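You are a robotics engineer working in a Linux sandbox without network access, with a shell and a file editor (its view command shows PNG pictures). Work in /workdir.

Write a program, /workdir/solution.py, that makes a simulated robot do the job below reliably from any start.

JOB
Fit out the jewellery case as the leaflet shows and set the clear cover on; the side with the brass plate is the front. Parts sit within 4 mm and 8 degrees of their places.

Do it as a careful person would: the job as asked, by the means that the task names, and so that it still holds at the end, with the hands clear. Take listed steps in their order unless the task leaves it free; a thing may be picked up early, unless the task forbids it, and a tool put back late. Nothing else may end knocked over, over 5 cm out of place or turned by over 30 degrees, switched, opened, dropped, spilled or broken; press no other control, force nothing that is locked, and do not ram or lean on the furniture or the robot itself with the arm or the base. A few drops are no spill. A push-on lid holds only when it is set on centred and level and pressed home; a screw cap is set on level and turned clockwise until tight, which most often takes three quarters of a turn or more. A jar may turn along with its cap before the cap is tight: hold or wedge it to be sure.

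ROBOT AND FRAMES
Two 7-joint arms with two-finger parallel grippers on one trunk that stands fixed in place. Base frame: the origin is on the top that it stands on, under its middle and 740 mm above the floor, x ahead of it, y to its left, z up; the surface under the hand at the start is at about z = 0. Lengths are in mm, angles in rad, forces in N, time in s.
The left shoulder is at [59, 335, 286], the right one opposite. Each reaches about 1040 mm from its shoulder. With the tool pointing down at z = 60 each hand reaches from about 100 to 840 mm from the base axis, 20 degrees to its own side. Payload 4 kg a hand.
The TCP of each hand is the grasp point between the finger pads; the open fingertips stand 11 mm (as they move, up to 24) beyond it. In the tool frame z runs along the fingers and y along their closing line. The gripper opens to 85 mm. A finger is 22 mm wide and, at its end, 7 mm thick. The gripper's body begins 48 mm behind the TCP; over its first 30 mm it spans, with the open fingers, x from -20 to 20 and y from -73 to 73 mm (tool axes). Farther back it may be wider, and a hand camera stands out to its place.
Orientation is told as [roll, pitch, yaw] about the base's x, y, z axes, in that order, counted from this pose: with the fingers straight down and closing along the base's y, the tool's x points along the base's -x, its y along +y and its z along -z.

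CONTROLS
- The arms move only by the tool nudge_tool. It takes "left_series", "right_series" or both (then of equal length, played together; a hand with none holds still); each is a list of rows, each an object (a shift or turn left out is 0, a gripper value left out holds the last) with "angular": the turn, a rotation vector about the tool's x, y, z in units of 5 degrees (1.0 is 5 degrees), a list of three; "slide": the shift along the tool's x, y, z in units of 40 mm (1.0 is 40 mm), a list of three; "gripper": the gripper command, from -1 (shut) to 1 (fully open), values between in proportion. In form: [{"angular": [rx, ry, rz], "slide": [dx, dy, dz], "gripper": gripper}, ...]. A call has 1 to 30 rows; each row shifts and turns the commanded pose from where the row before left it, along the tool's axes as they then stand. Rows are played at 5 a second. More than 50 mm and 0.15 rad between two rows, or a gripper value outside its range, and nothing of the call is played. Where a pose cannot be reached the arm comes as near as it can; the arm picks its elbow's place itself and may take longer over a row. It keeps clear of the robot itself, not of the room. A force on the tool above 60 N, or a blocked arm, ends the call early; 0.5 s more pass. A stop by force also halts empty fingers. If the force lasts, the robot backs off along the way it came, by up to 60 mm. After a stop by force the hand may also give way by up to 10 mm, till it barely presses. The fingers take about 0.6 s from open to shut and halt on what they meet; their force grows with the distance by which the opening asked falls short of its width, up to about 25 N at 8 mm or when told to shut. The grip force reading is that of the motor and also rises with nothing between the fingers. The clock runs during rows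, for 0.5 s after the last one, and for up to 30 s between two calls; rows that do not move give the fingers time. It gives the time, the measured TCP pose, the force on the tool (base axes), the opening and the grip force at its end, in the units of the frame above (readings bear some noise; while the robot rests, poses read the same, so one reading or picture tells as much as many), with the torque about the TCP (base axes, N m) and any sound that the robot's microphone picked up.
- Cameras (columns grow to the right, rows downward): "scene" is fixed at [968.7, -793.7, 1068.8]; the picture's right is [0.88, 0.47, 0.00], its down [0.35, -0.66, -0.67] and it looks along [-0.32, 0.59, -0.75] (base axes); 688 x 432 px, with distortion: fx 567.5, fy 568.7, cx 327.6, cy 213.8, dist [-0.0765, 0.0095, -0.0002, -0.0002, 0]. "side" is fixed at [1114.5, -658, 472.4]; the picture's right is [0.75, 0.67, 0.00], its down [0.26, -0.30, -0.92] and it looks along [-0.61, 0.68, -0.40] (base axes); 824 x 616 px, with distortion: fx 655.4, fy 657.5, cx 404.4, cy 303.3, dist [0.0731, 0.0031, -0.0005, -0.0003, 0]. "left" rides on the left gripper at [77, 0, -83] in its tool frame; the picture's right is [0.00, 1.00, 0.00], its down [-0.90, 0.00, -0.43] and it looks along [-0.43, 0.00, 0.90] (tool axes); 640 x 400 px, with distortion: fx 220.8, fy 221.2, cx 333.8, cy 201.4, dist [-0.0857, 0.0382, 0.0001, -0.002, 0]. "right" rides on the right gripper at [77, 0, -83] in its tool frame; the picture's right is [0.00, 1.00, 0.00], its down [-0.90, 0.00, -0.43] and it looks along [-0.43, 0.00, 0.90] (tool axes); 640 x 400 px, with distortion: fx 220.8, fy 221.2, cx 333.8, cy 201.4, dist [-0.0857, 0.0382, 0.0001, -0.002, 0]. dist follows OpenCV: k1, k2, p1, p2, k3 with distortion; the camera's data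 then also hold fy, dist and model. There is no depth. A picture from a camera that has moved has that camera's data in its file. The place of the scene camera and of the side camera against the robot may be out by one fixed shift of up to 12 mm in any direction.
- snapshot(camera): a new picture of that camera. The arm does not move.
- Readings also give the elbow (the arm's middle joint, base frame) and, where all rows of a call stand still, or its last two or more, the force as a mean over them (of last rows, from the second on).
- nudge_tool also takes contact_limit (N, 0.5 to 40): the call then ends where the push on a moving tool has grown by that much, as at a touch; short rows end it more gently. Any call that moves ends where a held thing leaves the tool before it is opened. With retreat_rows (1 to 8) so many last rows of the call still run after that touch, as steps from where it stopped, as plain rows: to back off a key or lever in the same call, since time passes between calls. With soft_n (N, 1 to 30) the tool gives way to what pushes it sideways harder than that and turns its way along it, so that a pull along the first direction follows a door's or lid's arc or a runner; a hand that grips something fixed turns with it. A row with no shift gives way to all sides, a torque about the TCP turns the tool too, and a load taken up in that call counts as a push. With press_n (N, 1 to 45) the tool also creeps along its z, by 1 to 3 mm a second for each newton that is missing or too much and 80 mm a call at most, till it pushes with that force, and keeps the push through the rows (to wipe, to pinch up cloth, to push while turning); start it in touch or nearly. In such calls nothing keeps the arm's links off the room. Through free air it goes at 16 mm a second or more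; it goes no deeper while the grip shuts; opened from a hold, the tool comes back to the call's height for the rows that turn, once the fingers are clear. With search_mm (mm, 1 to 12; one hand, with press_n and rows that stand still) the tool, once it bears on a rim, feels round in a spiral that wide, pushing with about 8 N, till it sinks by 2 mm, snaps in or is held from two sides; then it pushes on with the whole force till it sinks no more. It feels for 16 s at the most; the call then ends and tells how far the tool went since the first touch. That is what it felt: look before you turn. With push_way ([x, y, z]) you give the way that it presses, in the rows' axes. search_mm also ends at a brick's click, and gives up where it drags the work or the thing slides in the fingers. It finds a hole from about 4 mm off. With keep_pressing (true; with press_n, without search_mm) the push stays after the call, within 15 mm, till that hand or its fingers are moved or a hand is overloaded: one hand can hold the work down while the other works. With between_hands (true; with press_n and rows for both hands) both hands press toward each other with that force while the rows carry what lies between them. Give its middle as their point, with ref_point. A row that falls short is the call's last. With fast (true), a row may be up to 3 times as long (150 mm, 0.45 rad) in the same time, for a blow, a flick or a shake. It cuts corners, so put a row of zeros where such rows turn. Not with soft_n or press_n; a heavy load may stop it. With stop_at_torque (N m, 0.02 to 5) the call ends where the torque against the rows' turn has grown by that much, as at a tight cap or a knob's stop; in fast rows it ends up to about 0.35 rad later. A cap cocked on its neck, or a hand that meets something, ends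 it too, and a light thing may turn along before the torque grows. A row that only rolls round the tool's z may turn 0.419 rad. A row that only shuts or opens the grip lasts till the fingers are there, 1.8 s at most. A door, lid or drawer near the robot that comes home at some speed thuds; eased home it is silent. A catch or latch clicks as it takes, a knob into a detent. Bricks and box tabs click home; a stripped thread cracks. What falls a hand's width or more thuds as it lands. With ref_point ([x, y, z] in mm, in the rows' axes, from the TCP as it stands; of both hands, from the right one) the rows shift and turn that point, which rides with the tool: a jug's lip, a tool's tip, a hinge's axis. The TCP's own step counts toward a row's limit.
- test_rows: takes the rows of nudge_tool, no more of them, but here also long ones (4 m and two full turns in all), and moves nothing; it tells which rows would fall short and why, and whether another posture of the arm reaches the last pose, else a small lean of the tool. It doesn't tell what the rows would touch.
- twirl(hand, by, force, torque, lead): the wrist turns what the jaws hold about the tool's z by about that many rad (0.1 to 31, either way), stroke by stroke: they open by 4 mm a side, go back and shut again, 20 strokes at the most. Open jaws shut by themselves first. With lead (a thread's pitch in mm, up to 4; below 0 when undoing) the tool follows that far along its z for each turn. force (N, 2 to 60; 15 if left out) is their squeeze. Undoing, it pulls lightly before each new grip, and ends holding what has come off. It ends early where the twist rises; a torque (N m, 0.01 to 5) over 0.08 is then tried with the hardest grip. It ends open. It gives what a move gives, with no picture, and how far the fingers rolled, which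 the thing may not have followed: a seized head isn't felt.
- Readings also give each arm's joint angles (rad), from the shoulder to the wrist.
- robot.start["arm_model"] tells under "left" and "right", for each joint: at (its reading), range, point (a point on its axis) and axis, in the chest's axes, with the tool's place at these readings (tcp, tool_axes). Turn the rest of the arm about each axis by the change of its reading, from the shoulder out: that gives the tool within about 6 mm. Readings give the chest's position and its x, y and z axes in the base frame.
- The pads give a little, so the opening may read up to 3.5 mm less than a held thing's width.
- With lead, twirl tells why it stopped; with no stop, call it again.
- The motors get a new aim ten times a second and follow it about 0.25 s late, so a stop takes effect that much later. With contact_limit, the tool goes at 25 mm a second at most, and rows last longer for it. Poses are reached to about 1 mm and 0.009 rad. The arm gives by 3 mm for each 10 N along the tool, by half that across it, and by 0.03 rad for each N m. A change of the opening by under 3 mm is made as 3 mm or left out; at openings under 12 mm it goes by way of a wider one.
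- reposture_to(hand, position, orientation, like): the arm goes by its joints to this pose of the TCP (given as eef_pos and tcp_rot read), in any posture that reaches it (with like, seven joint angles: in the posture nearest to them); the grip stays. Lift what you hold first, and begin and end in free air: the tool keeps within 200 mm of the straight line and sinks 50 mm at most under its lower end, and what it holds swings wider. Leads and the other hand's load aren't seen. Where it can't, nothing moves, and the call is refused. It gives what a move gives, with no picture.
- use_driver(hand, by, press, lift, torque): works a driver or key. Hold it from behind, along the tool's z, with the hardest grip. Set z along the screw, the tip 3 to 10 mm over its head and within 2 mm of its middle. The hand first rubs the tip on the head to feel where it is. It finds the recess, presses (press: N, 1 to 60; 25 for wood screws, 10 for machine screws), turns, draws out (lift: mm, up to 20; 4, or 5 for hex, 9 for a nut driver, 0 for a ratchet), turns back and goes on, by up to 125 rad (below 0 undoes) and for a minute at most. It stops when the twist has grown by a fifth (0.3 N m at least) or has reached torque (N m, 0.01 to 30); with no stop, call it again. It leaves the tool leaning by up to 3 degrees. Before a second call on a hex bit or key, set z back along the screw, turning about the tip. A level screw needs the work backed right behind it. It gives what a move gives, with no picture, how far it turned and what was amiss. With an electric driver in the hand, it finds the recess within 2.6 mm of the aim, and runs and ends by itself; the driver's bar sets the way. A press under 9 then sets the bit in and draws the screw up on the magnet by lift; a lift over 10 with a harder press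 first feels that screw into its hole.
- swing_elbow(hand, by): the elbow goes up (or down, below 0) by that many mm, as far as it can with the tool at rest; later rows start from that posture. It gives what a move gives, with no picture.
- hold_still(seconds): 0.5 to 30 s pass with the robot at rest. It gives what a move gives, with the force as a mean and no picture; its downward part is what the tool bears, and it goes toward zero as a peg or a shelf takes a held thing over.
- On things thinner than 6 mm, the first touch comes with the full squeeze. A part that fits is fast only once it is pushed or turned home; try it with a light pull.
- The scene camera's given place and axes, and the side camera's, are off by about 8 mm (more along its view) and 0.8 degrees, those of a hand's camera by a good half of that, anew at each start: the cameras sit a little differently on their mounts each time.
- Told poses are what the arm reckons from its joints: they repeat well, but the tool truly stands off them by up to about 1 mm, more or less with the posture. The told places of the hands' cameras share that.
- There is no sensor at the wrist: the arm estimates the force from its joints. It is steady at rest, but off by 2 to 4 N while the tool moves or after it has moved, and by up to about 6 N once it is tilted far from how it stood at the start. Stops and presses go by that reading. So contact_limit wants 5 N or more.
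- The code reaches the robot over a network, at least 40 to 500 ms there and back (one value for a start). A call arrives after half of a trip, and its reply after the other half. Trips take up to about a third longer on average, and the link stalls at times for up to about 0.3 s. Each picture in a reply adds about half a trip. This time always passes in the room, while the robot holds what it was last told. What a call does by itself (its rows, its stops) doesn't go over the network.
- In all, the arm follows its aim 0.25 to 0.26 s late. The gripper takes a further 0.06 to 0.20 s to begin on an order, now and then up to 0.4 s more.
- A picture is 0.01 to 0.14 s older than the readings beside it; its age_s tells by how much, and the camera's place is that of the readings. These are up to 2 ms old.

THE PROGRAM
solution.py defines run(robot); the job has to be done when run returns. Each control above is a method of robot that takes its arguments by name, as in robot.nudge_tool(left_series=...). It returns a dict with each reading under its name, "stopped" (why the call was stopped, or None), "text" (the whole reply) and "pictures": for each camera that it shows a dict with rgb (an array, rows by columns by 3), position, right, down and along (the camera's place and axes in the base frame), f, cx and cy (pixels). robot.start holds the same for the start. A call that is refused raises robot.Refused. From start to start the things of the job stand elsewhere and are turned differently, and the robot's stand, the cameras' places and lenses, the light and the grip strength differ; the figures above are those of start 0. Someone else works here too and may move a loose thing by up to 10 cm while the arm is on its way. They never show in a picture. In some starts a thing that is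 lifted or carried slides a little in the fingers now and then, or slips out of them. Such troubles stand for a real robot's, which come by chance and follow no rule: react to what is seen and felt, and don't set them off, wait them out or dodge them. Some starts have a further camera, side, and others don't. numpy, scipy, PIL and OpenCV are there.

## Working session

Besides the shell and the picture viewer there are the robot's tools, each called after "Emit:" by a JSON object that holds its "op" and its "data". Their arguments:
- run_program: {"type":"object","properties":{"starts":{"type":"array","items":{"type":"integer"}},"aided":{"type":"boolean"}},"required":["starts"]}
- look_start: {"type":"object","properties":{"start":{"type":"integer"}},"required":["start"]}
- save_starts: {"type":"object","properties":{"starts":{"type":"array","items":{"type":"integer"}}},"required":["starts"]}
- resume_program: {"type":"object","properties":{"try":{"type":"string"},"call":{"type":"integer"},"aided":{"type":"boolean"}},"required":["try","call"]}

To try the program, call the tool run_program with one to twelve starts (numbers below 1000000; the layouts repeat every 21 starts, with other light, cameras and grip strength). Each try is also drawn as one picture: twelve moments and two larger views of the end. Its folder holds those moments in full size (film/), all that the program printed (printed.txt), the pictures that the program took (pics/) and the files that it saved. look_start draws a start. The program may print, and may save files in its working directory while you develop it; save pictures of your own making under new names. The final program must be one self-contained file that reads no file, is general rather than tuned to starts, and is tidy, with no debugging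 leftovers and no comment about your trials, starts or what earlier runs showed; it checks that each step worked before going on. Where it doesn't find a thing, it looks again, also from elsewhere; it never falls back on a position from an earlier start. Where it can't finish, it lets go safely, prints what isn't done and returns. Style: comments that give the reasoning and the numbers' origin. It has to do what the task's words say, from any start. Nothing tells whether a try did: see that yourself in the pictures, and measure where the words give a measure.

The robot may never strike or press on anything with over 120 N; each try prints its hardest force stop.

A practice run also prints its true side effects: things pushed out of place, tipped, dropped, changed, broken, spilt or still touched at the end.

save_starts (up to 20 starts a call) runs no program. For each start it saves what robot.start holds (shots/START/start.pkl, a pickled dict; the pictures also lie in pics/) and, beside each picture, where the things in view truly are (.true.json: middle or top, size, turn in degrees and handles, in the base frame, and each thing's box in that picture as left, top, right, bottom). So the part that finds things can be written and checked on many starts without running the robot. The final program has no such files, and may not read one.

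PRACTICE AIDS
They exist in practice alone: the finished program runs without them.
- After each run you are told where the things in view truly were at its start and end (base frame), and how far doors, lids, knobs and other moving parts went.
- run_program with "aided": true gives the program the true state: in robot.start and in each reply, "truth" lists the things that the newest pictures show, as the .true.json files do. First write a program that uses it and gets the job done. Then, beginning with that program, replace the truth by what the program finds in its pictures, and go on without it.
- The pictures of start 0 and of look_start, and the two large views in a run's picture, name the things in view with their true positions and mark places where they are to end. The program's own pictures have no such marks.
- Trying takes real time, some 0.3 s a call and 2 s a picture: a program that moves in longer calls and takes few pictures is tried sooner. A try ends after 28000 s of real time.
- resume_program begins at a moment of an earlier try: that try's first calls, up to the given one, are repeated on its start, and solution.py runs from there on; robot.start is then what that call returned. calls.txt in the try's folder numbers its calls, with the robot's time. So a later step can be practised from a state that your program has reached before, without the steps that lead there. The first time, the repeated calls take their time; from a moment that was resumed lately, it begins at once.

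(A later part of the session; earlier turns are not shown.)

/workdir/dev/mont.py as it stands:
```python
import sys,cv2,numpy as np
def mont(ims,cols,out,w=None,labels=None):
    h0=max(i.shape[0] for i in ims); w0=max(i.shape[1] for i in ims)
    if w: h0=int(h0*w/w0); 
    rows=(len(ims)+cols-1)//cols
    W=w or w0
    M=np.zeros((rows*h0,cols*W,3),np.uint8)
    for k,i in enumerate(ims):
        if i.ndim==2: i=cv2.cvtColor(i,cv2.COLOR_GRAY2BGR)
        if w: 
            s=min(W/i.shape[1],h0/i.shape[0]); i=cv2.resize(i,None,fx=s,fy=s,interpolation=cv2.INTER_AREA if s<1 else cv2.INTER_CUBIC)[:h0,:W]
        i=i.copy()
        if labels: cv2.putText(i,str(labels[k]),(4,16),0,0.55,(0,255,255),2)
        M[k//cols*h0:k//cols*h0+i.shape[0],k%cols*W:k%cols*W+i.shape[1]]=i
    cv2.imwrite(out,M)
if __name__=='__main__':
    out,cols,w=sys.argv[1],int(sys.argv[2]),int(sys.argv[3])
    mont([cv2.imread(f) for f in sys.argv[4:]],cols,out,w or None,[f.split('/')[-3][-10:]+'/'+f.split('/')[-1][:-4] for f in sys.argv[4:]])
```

View /workdir/v/a.png

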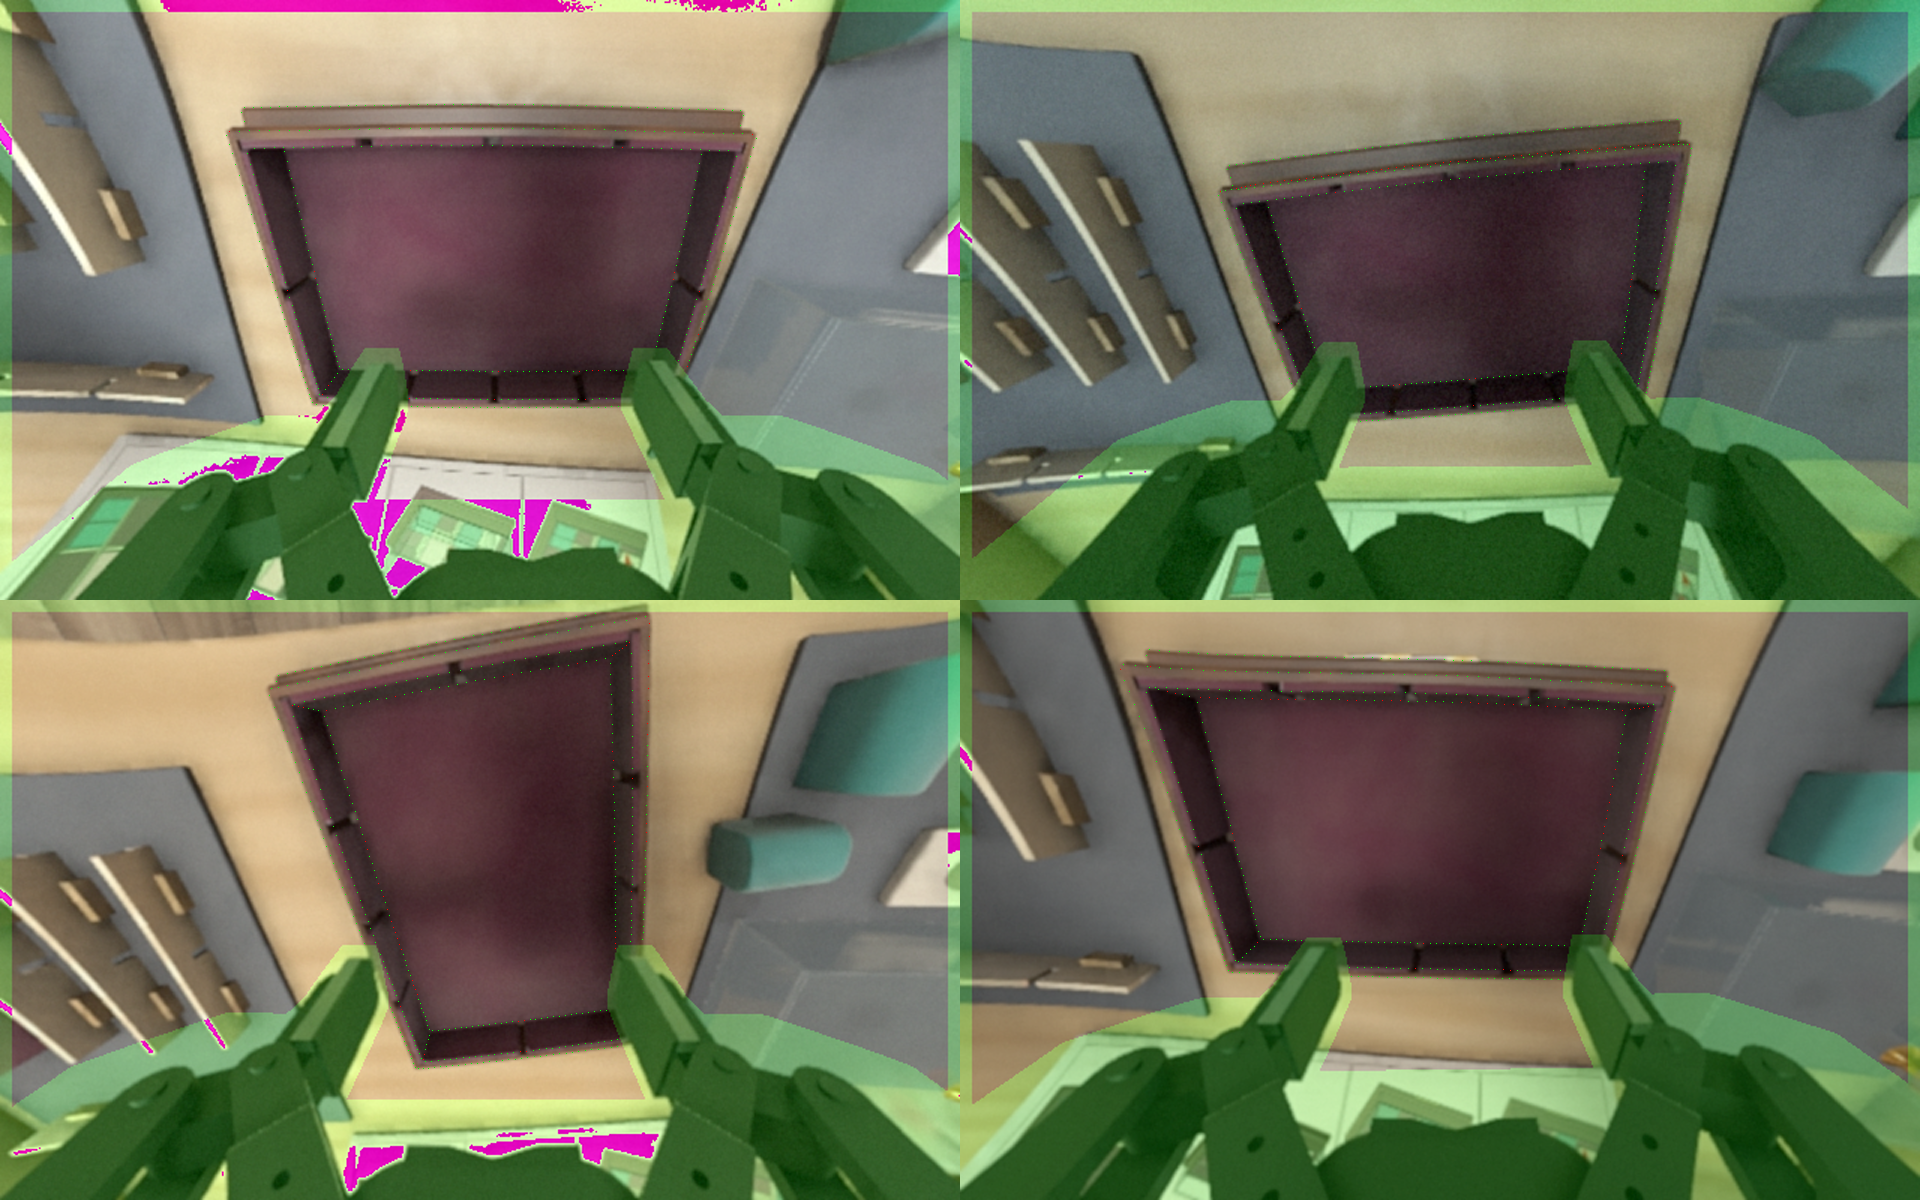

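```bash
cd /workdir && ls -la . dev runs | head -80 && cat dev/p1_base.py
```

```text
.:
total 40
drwxr-xr-x  8 agent agent 4096 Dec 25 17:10 .
drwxr-xr-x 22 root  root  4096 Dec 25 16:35 ..
drwxr-xr-x  3 agent agent 4096 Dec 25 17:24 dev
drwxr-xr-x  2 agent agent 4096 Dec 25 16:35 pics
drwxr-xr-x 14 agent agent 4096 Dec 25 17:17 runs
drwxr-xr-x 42 agent agent 4096 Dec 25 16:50 shots
-rw-r--r--  1 agent agent   69 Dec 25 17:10 solution.py
drwxr-xr-x  3 agent agent 4096 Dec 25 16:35 start0
drwxr-xr-x  2 agent agent 4096 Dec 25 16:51 v

dev:
total 116
drwxr-xr-x 3 agent agent  4096 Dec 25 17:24 .
drwxr-xr-x 8 agent agent  4096 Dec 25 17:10 ..
drwxr-xr-x 2 agent agent  4096 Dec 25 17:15 __pycache__
-rw-r--r-- 1 agent agent   528 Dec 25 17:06 cal_004_start0.npy
-rw-r--r-- 1 agent agent   960 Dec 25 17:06 cal_005_start21.npy
-rw-r--r-- 1 agent agent   875 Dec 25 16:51 cam.py
-rw-r--r-- 1 agent agent  4577 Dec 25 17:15 collect.py
-rw-r--r-- 1 agent agent  1657 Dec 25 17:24 dv.py
-rw-r--r-- 1 agent agent  1831 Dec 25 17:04 fit0.py
-rw-r--r-- 1 agent agent   638 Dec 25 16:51 leaf.py
-rw-r--r-- 1 agent agent  1540 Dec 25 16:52 mlib.py
-rw-r--r-- 1 agent agent   926 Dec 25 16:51 mont.py
-rw-r--r-- 1 agent agent  7754 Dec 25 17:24 p1_base.py
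-rw-r--r-- 1 agent agent  1048 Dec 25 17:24 p2_parts.py
-rw-r--r-- 1 agent agent 10344 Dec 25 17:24 p3_see.py
-rw-r--r-- 1 agent agent   248 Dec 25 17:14 show.py
-rw-r--r-- 1 agent agent   373 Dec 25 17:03 t1.py
-rw-r--r-- 1 agent agent  3190 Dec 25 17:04 t2.py
-rw-r--r-- 1 agent agent  1263 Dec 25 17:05 t3.py
-rw-r--r-- 1 agent agent  3647 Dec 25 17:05 t4.py
-rw-r--r-- 1 agent agent   505 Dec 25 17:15 t5.py
-rw-r--r-- 1 agent agent   673 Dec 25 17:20 t6.py
-rw-r--r-- 1 agent agent  1597 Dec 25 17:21 t7.py
-rw-r--r-- 1 agent agent  1113 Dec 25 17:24 t8.py
-rw-r--r-- 1 agent agent  1006 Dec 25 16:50 truth.py

runs:
total 56
drwxr-xr-x 14 agent agent 4096 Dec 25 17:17 .
drwxr-xr-x  8 agent agent 4096 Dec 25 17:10 ..
drwxr-xr-x  3 agent agent 4096 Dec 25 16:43 002_start1
drwxr-xr-x  4 agent agent 4096 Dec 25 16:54 004_start0
drwxr-xr-x  4 agent agent 4096 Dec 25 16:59 005_start21
drwxr-xr-x  4 agent agent 4096 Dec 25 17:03 006_start21
drwxr-xr-x  4 agent agent 4096 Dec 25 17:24 007_start3
drwxr-xr-x  4 agent agent 4096 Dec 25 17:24 007_start4
drwxr-xr-x  4 agent agent 4096 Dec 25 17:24 008_start42
drwxr-xr-x  4 agent agent 4096 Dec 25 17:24 008_start47
drwxr-xr-x  4 agent agent 4096 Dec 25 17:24 008_start49
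drwxr-xr-x  4 agent agent 4096 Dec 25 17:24 008_start54
drwxr-xr-x  4 agent agent 4096 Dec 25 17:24 008_start57
drwxr-xr-x  4 agent agent 4096 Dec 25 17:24 008_start58
"""Fits out the jewellery case as its leaflet shows and sets the clear cover on.

Everything is measured with the hands' cameras, by fitting the outlines of known shapes to the
pictures. Lengths are in mm and angles in rad; a pose is a 4 x 4 matrix in the base frame.
"""
import itertools
import math

import cv2
import numpy as np
from scipy.spatial import ConvexHull
from scipy.spatial.transform import Rotation

DEG = math.pi / 180
DOWN = np.diag([-1.0, 1.0, -1.0])  # the tool's axes at roll = pitch = yaw = 0
inv = np.linalg.inv
norm = np.linalg.norm


# ------------------------------------------------------------------------------------ poses

def pose(place=(0, 0, 0), axes=np.eye(3)):
    T = np.eye(4)
    T[:3, :3], T[:3, 3] = axes, place
    return T


def shift(x=0.0, y=0.0, z=0.0):
    return pose((x, y, z))


def turn(x=0.0, y=0.0, z=0.0):
    """The turn by a rotation vector, as a pose."""
    return pose(axes=Rotation.from_rotvec((x, y, z)).as_matrix())


def apply(T, points):
    return np.asarray(points, float) @ T[:3, :3].T + T[:3, 3]


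def rotvec(T):
    return Rotation.from_matrix(T[:3, :3]).as_rotvec()


def heading(v):
    return math.atan2(v[1], v[0])


def lean(T):
    """How far a pose's z is from upright."""
    return math.acos(np.clip(T[2, 2], -1, 1))


def pointing_down(place, yaw, tilt=0.0):
    """A tool pose; a tilt above 0 swings the fingers toward the side that the camera is on."""
    return shift(*place) @ turn(z=yaw) @ pose(axes=DOWN) @ turn(y=tilt)


def unit(v):
    return v / np.maximum(norm(v, axis=-1, keepdims=True), 1e-9)


def ramp(value, low, high):
    return np.clip((value - low) / (high - low), 0, 1)


# ----------------------------------------------------------------------------------- shapes

class Solid:
    """The convex hull of some points."""

    def __init__(self, points):
        self.points = np.array(points, float)
        self.hull = ConvexHull(self.points)
        self.planes = np.unique(self.hull.equations.round(6), axis=0)

    def edges(self):
        """Yields the two ends of each edge and the normals of the faces that meet there."""
        normals = self.hull.equations[:, :3]
        for i, (corners, others) in enumerate(zip(self.hull.simplices, self.hull.neighbors)):
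            for k, j in enumerate(others):
                if j > i and normals[i] @ normals[j] < 0.9999:
                    yield *self.points[np.delete(corners, k)], normals[i], normals[j]

    def distance(self, points):
        """Distance from the surface, below 0 inside; too small only off the corners."""
        return (points @ self.planes[:, :3].T + self.planes[:, 3]).max(axis=-1)

    def span(self, origin, rays):
        """Where origin + t * ray enters and leaves the solid; it misses where enters > leaves."""
        rate = rays @ self.planes[:, :3].T
        t = -(self.planes[:, :3] @ origin + self.planes[:, 3]) / np.where(rate == 0, 1e-12, rate)
        return np.where(rate < 0, t, -np.inf).max(axis=1), np.where(rate >= 0, t, np.inf).min(axis=1)


def box(xs, ys, zs):
    return Solid(list(itertools.product(xs, ys, zs)))


def lathe(*rings):
    """A solid of revolution about z, from (radius, z) pairs."""
    angles = np.arange(20) * math.pi / 10
    return Solid([(r * math.cos(a), r * math.sin(a), z) for r, z in rings for a in angles])


def loaf(length, width, height, radius):
    """A block round its middle with flat ends across x and the two upper long edges rounded."""
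    arc = [(width / 2 - radius * (1 - math.cos(a)), height / 2 - radius * (1 - math.sin(a)))
           for a in np.linspace(0, math.pi / 2, 7)]
    profile = arc + [(width / 2, -height / 2)]
    return Solid([(x, s * y, z) for x in (-length / 2, length / 2) for s in (-1, 1) for y, z in profile])


class Shape:
    """A rigid thing made of convex solids, with sample points along its edges."""

    def __init__(self, name, colour, solids, spacing=3.0):
        self.name, self.colour, self.solids = name, colour, solids
        self.corners = np.vstack([s.points for s in solids])
        self.low, self.high = self.corners.min(axis=0), self.corners.max(axis=0)
        samples = []
        for solid in solids:
            for a, b, one, other in solid.edges():
                count = max(1, round(norm(b - a) / spacing))
                samples += [(a + (b - a) * (k + 0.5) / count, unit(b - a), one, other) for k in range(count)]
        points, _, one, other = samples = np.array(samples).transpose(1, 0, 2)
        # Of the four quarters round a real edge one is filled (a ridge) or three are (a nook).
        filled = sum(self.distance(points + 0.2 * (i * one + j * other)) < 0
                     for i in (-1, 1) for j in (-1, 1))
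        self.sharp = (one * other).sum(axis=1) < 0.7
        real = np.where(self.sharp, filled % 2 == 1, self.distance(points + 0.1 * (one + other)) > 0)
        self.points, self.along, self.one, self.other = samples[:, real]
        self.sharp = self.sharp[real]

    def distance(self, points):
        return np.min([s.distance(points) for s in self.solids], axis=0)

    def blocks(self, origin, points, reach=1.0):
        """Which sight lines from origin meet the shape before reach times the way to the points."""
        met = np.zeros(len(points), bool)
        for solid in self.solids:
            enters, leaves = solid.span(origin, points - origin)
            met |= (enters < leaves - 1e-4) & (enters < reach) & (leaves > 0)
        return met

    def outline(self, origin, pixel):
        """The edge samples seen from origin, given the angle that a pixel takes up.

        Gives their indices, the way across each edge (outward on the contour), and which lie on
        the contour. Inner edges within 3.5 pixels of the contour would be taken for it.
        """
        rays = self.points - origin
        facing = (rays * self.one).sum(axis=1) < 0, (rays * self.other).sum(axis=1) < 0
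        index = np.flatnonzero(np.where(self.sharp, facing[0] | facing[1], facing[0] != facing[1]))
        points, rays = self.points[index], rays[index]
        across = unit(np.cross(rays, self.along[index]))
        across *= np.where((across * (self.one + self.other)[index]).sum(axis=1) < 0, -1, 1)[:, None]
        step = across * pixel * norm(rays, axis=1, keepdims=True)
        contour = ~self.blocks(origin, points + 0.3 * step, np.inf)
        inner = self.blocks(origin, points + 3.5 * step, np.inf) & self.blocks(origin, points - 3.5 * step, np.inf)
        keep = ~self.blocks(origin, points, 0.995) & (contour | inner & self.sharp[index])
        return index[keep], across[keep], contour[keep]


def tip_reach(gap):
    """How far the fingertips stand beyond the TCP: they swing on 57 mm links, 11 mm when open."""
    return math.sqrt(57 ** 2 - (gap / 2 - 5.5) ** 2) - 32.4


def gripper(gap):
    """The gripper at an opening, in the tool frame, traced from the hand cameras' pictures."""
    tip, face = tip_reach(gap), gap / 2
    solids = [box((-38, 38), (-45, 45), (-170, -66)), box((-20, 20), (-45, 45), (-70, -48))]
    for side in (-1, 1):
        def slices(*rows):
            return Solid([(x, side * y, z) for half, ys, z in rows for x in (-half, half) for y in ys])
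        solids += [slices((11, (face, face + 7.5), tip), (11, (face, face + 7.5), tip - 38)),
                   slices((7, (face, face + 7.5), tip - 8), (7, (face, face + 15), tip - 38)),
                   slices((14, (face + 1, face + 15), tip - 37), (14, (face + 1, face + 33), tip - 47),
                          (14, (face + 1, face + 33), tip - 57)),
                   slices((20, (face + 1, face + 15), tip - 40), (20, (face + 1, face + 33), tip - 52),
                          (20, (6, 70), -80))]
    return solids
```

```bash
cd /workdir && cat dev/p2_parts.py dev/p3_see.py dev/dv.py
```

```text
# The sizes of the kit were measured by fitting these shapes to close pictures from many sides.
# The case's frame lies under its middle, with x along its length and the brass plate toward -y.
PLINTH, RIM, FLOOR = 10.0, 38.0, 12.3
CASE = Shape("case", "dark", [
    box((-117, 117), (-82, 82), (0, PLINTH)), box((-100, 100), (-65, 65), (PLINTH, FLOOR)),
    *(box((-106.2, 106.2), (s * 65, s * 71.2), (PLINTH, RIM)) for s in (-1, 1)),
    *(box((s * 100, s * 106.2), (-65, 65), (PLINTH, RIM)) for s in (-1, 1))], spacing=4)
LONG = Shape("long divider", "wood", [box((-102.5, 102.5), (-2, 2), (-12, 12))], spacing=2)
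SHORT = Shape("short divider", "wood", [box((-67.5, 67.5), (-2, 2), (-12, 12))], spacing=2)
ROLL = Shape("ring roll", "teal", [loaf(45, 30, 37, 14)], spacing=2)
PILLOW = Shape("watch pillow", "pink", [loaf(45, 60, 37, 14)], spacing=2)
CONE = Shape("ring cone", "white", [box((-22.5, 22.5), (-30, 30), (0, 5)), lathe((12, 5), (6, 47))], spacing=2)
COVER = Shape("cover", "glass", [box((-112, 112), (-77, 77), (0, 55))], spacing=4)


# ---------------------------------------------------------------------------------- pictures

class Eye:
    """What is known about one hand's camera at this start."""

    def __init__(self):
        self.fix = np.eye(4)  # from its told pose to its true one
        self.doubt = 7.0      # how far off it may still be
        self.table = None     # the table's colour as it sees it, for its white balance


class View:
    """One picture of a hand's camera, with the tool's pose and opening at the time."""

    def __init__(self, picture, eye, tool, gap):
        self.eye, self.tool, self.gap = eye, tool, gap
        self.rgb = np.asarray(picture["rgb"], np.float32)
        axes = np.stack([picture["right"], picture["down"], picture["along"]], axis=1)
        self.told = pose(picture["position"], Rotation.from_matrix(axes).as_matrix())
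        self.focal = np.array([picture["f"], picture.get("fy", picture["f"])])
        self.centre = np.array([picture["cx"], picture["cy"]])
        self.dist = picture.get("dist", (0, 0, 0, 0, 0))
        self.maps = {}
        if eye.table is None:
            eye.table = self.table_colour()

    @property
    def pose(self):
        return self.told @ self.eye.fix

    def pixels(self, local):
        """Where points given in the camera's frame show, by OpenCV's lens model."""
        k1, k2, p1, p2, k3 = self.dist
        x, y = np.moveaxis(np.clip(local[..., :2] / np.maximum(local[..., 2:], 1.0), -3, 3), -1, 0)
        r2 = x * x + y * y
        radial = 1 + r2 * (k1 + r2 * (k2 + r2 * k3))
        bent = (x * radial + 2 * p1 * x * y + p2 * (r2 + 2 * x * x),
                y * radial + p1 * (r2 + 2 * y * y) + 2 * p2 * x * y)
        return np.stack(bent, axis=-1) * self.focal + self.centre

    def project(self, points):
        return self.pixels(apply(inv(self.pose), points))

    @staticmethod
    def read(image, pixels):
        """An image's values at pixels, interpolated; 0 outside."""
        flat = pixels.reshape(-1, 2).astype(np.float32)
        grid = np.resize(flat, (len(flat) // 1024 + 1, 1024, 2))  # remap takes only so many columns
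        values = cv2.remap(image, grid, None, cv2.INTER_LINEAR).reshape(-1, *image.shape[2:])
        return values[:len(flat)].reshape(pixels.shape[:-1] + image.shape[2:])

    def free(self, pixels):
        """Which pixels lie in the picture and clear of the hand's own fingers."""
        key = "free", self.eye.doubt
        if key not in self.maps:
            mask = np.zeros(self.rgb.shape[:2], np.uint8)
            mask[4:-4, 4:-4] = 1
            for solid in gripper(self.gap):
                points = np.vstack([np.linspace(a, b, 12) for a, b, _, _ in solid.edges()])
                local = apply(inv(self.pose) @ self.tool, points)
                outline = cv2.convexHull(self.pixels(local[local[:, 2] > 25]).clip(-900, 1500).astype(np.int32))
                cv2.fillConvexPoly(mask, outline, 0)
            size = 2 * round(2.5 * self.eye.doubt) + 1  # a millimetre at the fingers is 2.5 pixels
            self.maps[key] = cv2.erode(mask, np.ones((size, size)), borderValue=1).astype(np.float32)
            self.maps[key][[0, 1, 2, 3, -4, -3, -2, -1]] = 0
        return self.read(self.maps[key], pixels) > 0.9

    def table_colour(self):
        """The median of the bright, warm pixels over the strip where the kit is laid out."""
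        x, y = np.meshgrid(np.arange(330, 640, 6), np.arange(-450, 600, 6))
        pixels = self.project(np.stack([x, y, 0 * x], axis=-1).reshape(-1, 3))
        logs = np.log(self.read(self.rgb, pixels[self.free(pixels)]) + 6)
        warm = (logs[:, 0] - logs[:, 2] > 0.2) & (logs[:, 1] - logs[:, 2] > 0.1)
        bright = logs[:, 1] > np.percentile(logs[:, 1], 55)
        return np.median(logs[warm & bright] if (warm & bright).sum() > 50 else logs[bright], axis=0)

    def likeness(self, colour):
        """How much each pixel looks like a material, from 0 to 1.

        Colours are log ratios against the table's. As (red - green, blue - green, green) they
        measure: rolls (-.7, .23, -.3), pillows (.18, .37, 0), the case's lining (.33, .42, -.9),
        the boards (-.18, .31, -.6), the cone (-.12, .2, .15), the dividers near (0, 0, 0).
        """
        if colour not in self.maps:
            logs = np.log(cv2.GaussianBlur(self.rgb, (0, 0), 0.7) + 6) - self.eye.table
            light, red, blue = logs[..., 1], logs[..., 0] - logs[..., 1], logs[..., 2] - logs[..., 1]
            magenta = ramp(red, -0.02, 0.1) * ramp(blue, 0.14, 0.28)
            self.maps[colour] = {
                "teal": lambda: ramp(red, -0.27, -0.45),
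                "pink": lambda: magenta * ramp(light, -1.1, -0.4),
                "lining": lambda: magenta * ramp(light, -0.2, -0.5),
                "dark": lambda: ramp(light, -0.1, -1.0),
                "white": lambda: ramp(light, -0.6, 0.05) * ramp(blue, 0.06, 0.15) * ramp(red, 0.04, -0.03),
                "board": lambda: ramp(red, -0.05, -0.12) * ramp(red, -0.4, -0.3) * ramp(blue, 0.18, 0.26),
                "wood": lambda: ramp(blue, 0.25, 0.1) * ramp(red, -0.25, -0.15) * ramp(light, -1.6, -1.1),
            }[colour]().astype(np.float32)
        return self.maps[colour]


def find_edges(view, shape, T, reach, others=()):
    """Looks within reach pixels of the outline of shape at pose T for the picture's edges.

    A wide search takes only the contour, where the shape's material ends. A narrow one takes any
    change of colour, which places an edge without bias. others are (shape, pose) that may hide it.
    Gives, for all samples in sight: model points, normals in the picture, offsets, and strengths.
    """
    camera = view.pose[:3, 3]
    index, across, contour = shape.outline(apply(inv(T), camera), 1 / view.focal[0])
    points = shape.points[index]
    world = apply(T, points)
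    pixels = view.project(world)
    tangent = view.project(apply(T, points + 0.1 * shape.along[index])) - pixels
    normal = unit(tangent[:, ::-1] * (1, -1))
    normal *= np.sign(((view.project(apply(T, points + 0.1 * across)) - pixels) * normal).sum(axis=1))[:, None]
    wide = reach > 3 and shape.colour != "glass"
    keep = view.free(pixels) & (contour | (not wide))
    for other, place in others:
        for nudge in (-1.5, 1.5):
            beside = world + nudge * across @ T[:3, :3].T
            keep &= ~other.blocks(apply(inv(place), camera), apply(inv(place), beside), 0.97)
    points, pixels, normal = points[keep], pixels[keep], normal[keep]

    steps = np.arange(-reach - 1.5, reach + 1.51, 0.5)
    lines = pixels[:, None] + steps[:, None] * normal[:, None]
    image = view.likeness(shape.colour) if wide else view.rgb
    sideways = normal[:, None, ::-1] * (1, -1)
    profile = sum(view.read(image, lines + k * sideways) for k in (-1.5, 0, 1.5)) / 3
    change = profile[:, 4:] - profile[:, :-4]  # over 2 pixels, about the width of the blur
    strength = -60 * change if wide else norm(change, axis=-1)
    steps = steps[2:-2]
    peak = (strength[:, 1:-1] >= strength[:, :-2]) & (strength[:, 1:-1] >= strength[:, 2:])
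    merit = peak * strength[:, 1:-1] * np.exp(-0.5 * (steps[1:-1] / reach) ** 2)
    best, rows = merit.argmax(axis=1) + 1, np.arange(len(points))
    before, top, after = (strength[rows, best + k] for k in (-1, 0, 1))
    offset = steps[best] + 0.25 * np.clip((before - after) / np.minimum(before - 2 * top + after, -1e-6), -2, 2)
    found = peak[rows, best - 1] & view.free(pixels + offset[:, None] * normal)
    return points, normal, offset, np.where(found, np.maximum(top, 0), 0)


FREE = (0.5, 0.5, 0.5, 50, 50, 50)             # spreads of a pose: three turns, three shifts
STANDING = (0.002, 0.002, 0.5, 50, 50, 0.5)    # flat on something of known height
MOUNT = (0.01, 0.01, 0.01, 4, 4, 4)            # a hand's camera sits some 0.5 degrees and 4 mm off


def fit(shape, views, T, spread=FREE, reaches=(10, 6, 4, 2.5, 2, 1.5), axes=np.eye(3), others=(), eye=None):
    """Moves the pose T till the shape's outline lies on the edges in the views.

    spread tells how far it may go, about and along axes. With eye, that camera's place on its
    mount is fitted too. Gives the pose and the share of the outline that lies on an edge.
    """
    prior, support = T, 0.0
    stiffness = 1 / np.square(np.r_[spread, MOUNT if eye else [1e-6] * 6])
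    for reach in reaches:
        matches = [(view, *find_edges(view, shape, T, reach, others)) for view in views]
        aims = [view.project(apply(T, points)) + offset[:, None] * normal
                for view, points, normal, offset, _ in matches]
        for width in (reach, 0.5 * reach, 0.3 * reach):
            gone = np.zeros(12)
            gone[:6] = np.r_[rotvec(T @ inv(prior)) @ axes, (T - prior)[:3, 3] @ axes]
            if eye:
                gone[6:] = np.r_[rotvec(eye.fix), eye.fix[:3, 3]]
            matrix, pull, hits = np.diag(stiffness), -stiffness * gone, []
            for (view, points, normal, _, strength), aim in zip(matches, aims):
                world = apply(T, points)
                local = apply(inv(view.pose), world)
                pixels = view.pixels(local)
                miss = ((aim - pixels) * normal).sum(axis=1)
                slope = np.stack([((view.pixels(local + step) - pixels) * normal).sum(axis=1) * 100
                                  for step in np.eye(3) / 100], axis=1)
                outer = slope @ view.pose[:3, :3].T
                jacobian = np.hstack([np.cross(world - T[:3, 3], outer) @ axes, outer @ axes,
                                      -np.cross(local, slope), -slope])
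                # Neighbouring samples err alike, so each counts as a 1 pixel measurement at best.
                weight = ramp(strength, 3, 20) / (1 + (miss / width) ** 2) ** 2
                matrix += jacobian.T @ (jacobian * weight[:, None])
                pull += jacobian.T @ (weight * miss)
                hits.append((strength > 5) & (abs(miss) < max(1.0, 0.3 * reach)))
            step = np.linalg.solve(matrix, pull)
            T = pose(T[:3, 3] + axes @ step[3:6], turn(*axes @ step[:3])[:3, :3] @ T[:3, :3])
            if eye:
                eye.fix = eye.fix @ shift(*step[9:]) @ turn(*step[6:9])
            hits = np.concatenate(hits)
            support = hits.sum() / max(len(hits), 25)
    return T, support

# dev helpers: load collected data as Views, draw overlays
import pickle,glob,os,sys,time
exec(''.join(open(f).read() for f in sorted(glob.glob('/workdir/dev/p[0-9]_*.py'))))
from mont import mont
np.set_printoptions(suppress=True,linewidth=200,precision=2)
RUNS=sorted(os.path.dirname(f).split('/')[-1] for f in glob.glob('/workdir/runs/00[78]*/data.pkl'))
def tpose(t,dz=0): return shift(*t['centre'])@shift(z=dz)@turn(z=t['yaw']*DEG)
def loadrun(r,cal=True):
    d=pickle.load(open(f'/workdir/runs/{r}/data.pkl','rb'));eyes={'left':Eye(),'right':Eye()};V=[]
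    for p in d['pics']:
        v=View(p,eyes[p['hand']],p['tool'],p['gap']);v.tag=p['tag'];v.hand=p['hand'];V.append(v)
    f=f'/workdir/runs/{r}/cal.pkl'
    if cal and os.path.exists(f):
        c=pickle.load(open(f,'rb'))
        for h in eyes: eyes[h].fix=c[h];eyes[h].doubt=1.5
    return V,eyes,d['truth']
def draw(v,items,z=2,crop=None,gam=.8,mask=False,reach=2):
    im=(255*(v.rgb/255)**gam)[:,:,::-1].astype(np.uint8)
    if mask:
        g=np.stack(np.meshgrid(np.arange(640.),np.arange(400.)),-1);im[~v.free(g),1]+=50
    x0=y0=0
    if crop:
        sh,T=items[0];q=v.project(apply(T,(sh.low+sh.high)/2));x0=int(np.clip(q[0]-crop[0]/2,0,640-crop[0]));y0=int(np.clip(q[1]-crop[1]/2,0,400-crop[1]));im=im[y0:y0+crop[1],x0:x0+crop[0]]
    im=cv2.resize(im,None,fx=z,fy=z,interpolation=cv2.INTER_CUBIC)
    for sh,T in items:
        P,n,off,st=find_edges(v,sh,T,reach);q=v.project(apply(T,P))
        for a,o,s in zip(q,off,st):
            a=((a-[x0,y0]+.5)*z).astype(int);cv2.circle(im,tuple(a.tolist()),1 if z>2 else 0,(0,255,0) if s>5 and abs(o)<1 else (0,0,255),-1)
    return im
```

```bash
cd /workdir && cat dev/collect.py dev/t8.py dev/mont.py dev/truth.py
```

```text
import numpy as np, math, pickle
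from scipy.spatial.transform import Rotation as Ro
DOWN=np.diag([-1.,1,-1])
def pose(t,R):
    T=np.eye(4);T[:3,:3]=R;T[:3,3]=t;return T
def rz(a): return Ro.from_rotvec([0,0,a]).as_matrix()
def down(x,y,z,yaw): return pose([x,y,z],rz(yaw)@DOWN)
def sv(y): return pose([560,y,330],Ro.from_euler('y',-5,degrees=True).as_matrix()@rz(np.pi)@DOWN)
def wrap(a): return (a+np.pi)%(2*np.pi)-np.pi
class Arm:
    def __init__(s,w,side):
        s.w=w;s.side=side;m=w.st['arm_model'][side];s.sh=np.array(m['point'][1])+w.st['chest position'];s.sign=np.sign(-np.dot(m['axis'][6],np.array(m['tool_axes'])[2]))
        s.aim=s.pose
    @property
    def pose(s): return pose(s.w.st[s.side+'_eef_pos'],Ro.from_euler('xyz',s.w.st[s.side+'_tcp_rot']).as_matrix()@DOWN)
    def az(s,p): return math.atan2(p[1]-s.sh[1],p[0]-s.sh[0])
    def reach(s,T): return np.linalg.norm(T[:3,3]-309.5*T[:3,2]-s.sh)
    def rows(s,G):
        A=s.aim;D=G[:3,:3]@A[:3,:3].T;d=math.atan2(D[1,0]-D[0,1],D[0,0]+D[1,1])
        q7=s.w.st[s.side+'_joint angles'][6];da=s.az(G[:3,3])-s.az(A[:3,3])
        d=min((d,d+2*np.pi,d-2*np.pi),key=lambda d:abs(q7+s.sign*(d-da)))
        sw=Ro.from_matrix(A[:3,:3].T@rz(-d)@G[:3,:3]).as_rotvec()
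        n=max(1,math.ceil(np.linalg.norm(G[:3,3]-A[:3,3])/45),math.ceil((abs(d)+np.linalg.norm(sw))/.145))
        rows=[];P=A
        for k in range(1,n+1):
            t=k/n;Q=pose(A[:3,3]+t*(G[:3,3]-A[:3,3]),rz(t*d)@A[:3,:3]@Ro.from_rotvec(t*sw).as_matrix())
            E=np.linalg.inv(P)@Q;rows.append(dict(slide=(E[:3,3]/40).tolist(),angular=(Ro.from_matrix(E[:3,:3]).as_rotvec(degrees=True)/5).tolist()));P=Q
        s.aim=G;return rows
    def go(s,G): s.w.go({s:G})
    def snap(s,tag):
        p=s.w.r.snapshot(camera=s.side)['pictures'][s.side];p=dict(p);p['tool']=s.pose;p['hand']=s.side;p['tag']=tag;p['gap']=s.w.st[s.side+'_finger_gap'];s.w.pics.append(p)
class W:
    def __init__(s,r): s.r=r;s.st=r.start;s.pics=[];s.L=Arm(s,'left');s.R=Arm(s,'right')
    def go(s,d):
        rows={a.side+'_series':a.rows(G) for a,G in d.items()};n=max(map(len,rows.values()))
        for k in rows: rows[k]+=[{}]*(n-len(rows[k]))
        for i in range(0,n,30):
            s.st=s.r.nudge_tool(**{k:v[i:i+30] for k,v in rows.items()})
            if s.st['stopped']: print('STOP',s.st['stopped'])
        for a in d:
            E=np.linalg.inv(a.aim)@a.pose
            s.log.append(f"{a.side} {np.round(a.aim[:3,3])} err {np.round(E[:3,3],1)} {np.round(Ro.from_matrix(E[:3,:3]).as_rotvec(degrees=True),1)} q {s.st[a.side+'_joint angles']} el {s.st[a.side+'_elbow']}")
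    log=[]
def run(robot,parts=True):
    w=W(robot);L,R=w.L,w.R;pi=np.pi
    tr=robot.start['truth'];case=[t for t in tr if t['name']=='jewellery case'][0];c=np.array(case['centre'])
    w.go({L:sv(440),R:sv(-300)});L.snap('survey');R.snap('survey')
    R.go(sv(-50));R.snap('survey')
    w.go({L:sv(190),R:down(500,-350,280,pi)});L.snap('survey')
    def clip(a,T):
        while a.reach(T)>700:
            v=a.sh[:2]-T[:2,3];T[:2,3]+=5*v/np.linalg.norm(v)
        return T
    for a,park in ((L,down(500,450,280,pi)),(R,down(500,-350,280,pi))):
        for psi,z in ((180,150),(60,110),(140,100),(220,110),(300,150)):
            a.go(clip(a,down(c[0],c[1],z,a.az(c)+np.radians(psi))));a.snap('case')
        if a is L:
          y=np.radians(case['yaw'])
          for sg in (1,-1):
            n=sg*np.array([-np.sin(y),np.cos(y)]);psi=np.clip((np.arctan2(n[1],n[0])-a.az(c))%(2*pi),np.radians(50),np.radians(310));yy=a.az(c)+psi
            p=c[:2]+n*(200 if n[0]>-.5 else 140)-77*np.array([np.cos(yy),np.sin(yy)])
            a.go(clip(a,down(*p,130,yy)));a.snap('plate')
        if parts:
          for t in tr:
            if t['name'].split()[-1] not in ('roll','pillow','cone','cover','divider') or (a is L)!=(t['name'].split()[-1] in('pillow','divider')): continue
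            if t['name']=='short divider' and t is not [u for u in tr if u['name']=='short divider'][0]: continue
            p=np.array(t['centre']);y=np.radians(t['yaw'])+(0 if t['name'].split()[-1] in('divider','cone') else pi/2)
            y=a.az(p)+pi+(y-a.az(p)+pi/2)%pi-pi/2;d=np.array([np.cos(y),np.sin(y)]);z=150 if 'cover' in t['name'] else 110
            for off in (60,-10):
                a.go(clip(a,down(*(p[:2]+off*d),z,y)));a.snap(t['name'])
        a.go(pose(a.aim[:3,3]*[1,1,0]+[0,0,200],a.aim[:3,:3]));a.go(park)
    open('log.txt','w').write('\n'.join(w.log))
    pickle.dump(dict(pics=w.pics,truth=tr,start={k:v for k,v in robot.start.items()}),open('data.pkl','wb'))
from dv import *
ims=[]
for r in RUNS:
    V,eyes,tr=loadrun(r,False);t=[t for t in tr if t['name']=='jewellery case'][0];T0=tpose(t,-19)
    for mode in ('cam','tool'):
      for h in eyes:
        e=eyes[h];e.fix=np.eye(4);e.doubt=7;vs=[v for v in V if v.hand==h and v.tag in('case','plate')]
        if mode=='tool':
            M=np.mean([inv(v.tool)@v.told for v in vs],0);M=pose(M[:3,3],Rotation.from_matrix(M[:3,:3]).as_matrix())
            for v in vs: v.told=v.tool@M
        t0=time.time()
        T,s=fit(CASE,vs,T0@shift(3,3)@turn(z=.02),(0.003,0.003,.5,50,50,.7),(20,14,10,6,4,2.5,2,1.5,1.5),eye=e);e.doubt=1.5
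        D=np.array([ (lambda E:np.r_[E[:3,3],rotvec(E)/DEG])(inv(T)@fit(CASE,[v],T,STANDING,(2,1.5))[0]) for v in vs]);E=inv(T0)@T
        print(r,mode,h[0],E[:3,3],rotvec(E)/DEG,round(s,2),'fix',e.fix[:3,3],rotvec(e.fix)/DEG,'per view',D.std(0)[[0,1,2,5]],round(time.time()-t0,1))
      if mode=='cam':
        pickle.dump({h:eyes[h].fix for h in eyes},open(f'../runs/{r}/cal.pkl','wb'))
        if len(ims)<4: ims.append(draw(vs[2],[(CASE,T)],mask=True,z=1.5))
mont(ims,2,'../v/a.png')
import sys,cv2,numpy as np
def mont(ims,cols,out,w=None,labels=None):
    h0=max(i.shape[0] for i in ims); w0=max(i.shape[1] for i in ims)
    if w: h0=int(h0*w/w0); 
    rows=(len(ims)+cols-1)//cols
    W=w or w0
    M=np.zeros((rows*h0,cols*W,3),np.uint8)
    for k,i in enumerate(ims):
        if i.ndim==2: i=cv2.cvtColor(i,cv2.COLOR_GRAY2BGR)
        if w: 
            s=min(W/i.shape[1],h0/i.shape[0]); i=cv2.resize(i,None,fx=s,fy=s,interpolation=cv2.INTER_AREA if s<1 else cv2.INTER_CUBIC)[:h0,:W]
        i=i.copy()
        if labels: cv2.putText(i,str(labels[k]),(4,16),0,0.55,(0,255,255),2)
        M[k//cols*h0:k//cols*h0+i.shape[0],k%cols*W:k%cols*W+i.shape[1]]=i
    cv2.imwrite(out,M)
if __name__=='__main__':
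    out,cols,w=sys.argv[1],int(sys.argv[2]),int(sys.argv[3])
    mont([cv2.imread(f) for f in sys.argv[4:]],cols,out,w or None,[f.split('/')[-3][-10:]+'/'+f.split('/')[-1][:-4] for f in sys.argv[4:]])
import json,glob,sys,pickle
def truth(s):
    out={}
    for f in sorted(glob.glob(f'/workdir/shots/{s}/pics/*.true.json')):
        for t in json.load(open(f))['things']:
            out[(t['name'],tuple(t.get('centre',())))]=t
    return list(out.values())
if __name__=='__main__':
  for s in map(int,sys.argv[1:]):
    d=pickle.load(open(f'/workdir/shots/{s}/start.pkl','rb'))
    print('== start',s,list(d['pictures'])[3:],d['left_eef_pos'],d['right_eef_pos'], d['pictures']['scene']['position'], d['pictures']['left']['f'])
    g={}
    for t in sorted(truth(s),key=lambda t:t['name']):
        if 'size' not in t: continue
        c=t['centre']
        g.setdefault((t['name'],tuple(int(v) for v in t['size'])),[]).append(f"({c[0]:.0f},{c[1]:.0f},{c[2]:.0f}|{t['yaw']:.0f}"+(f" T{t['tilt']}" if t['tilt'] else '')+")")
    print('   '+'; '.join(f"{k[0].split()[-1] if 'divider'!=k[0].split()[-1] else k[0].split()[0]}{k[1] if s==0 or 1 else ''} {''.join(v)}".replace(', ',',') for k,v in g.items()))
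```

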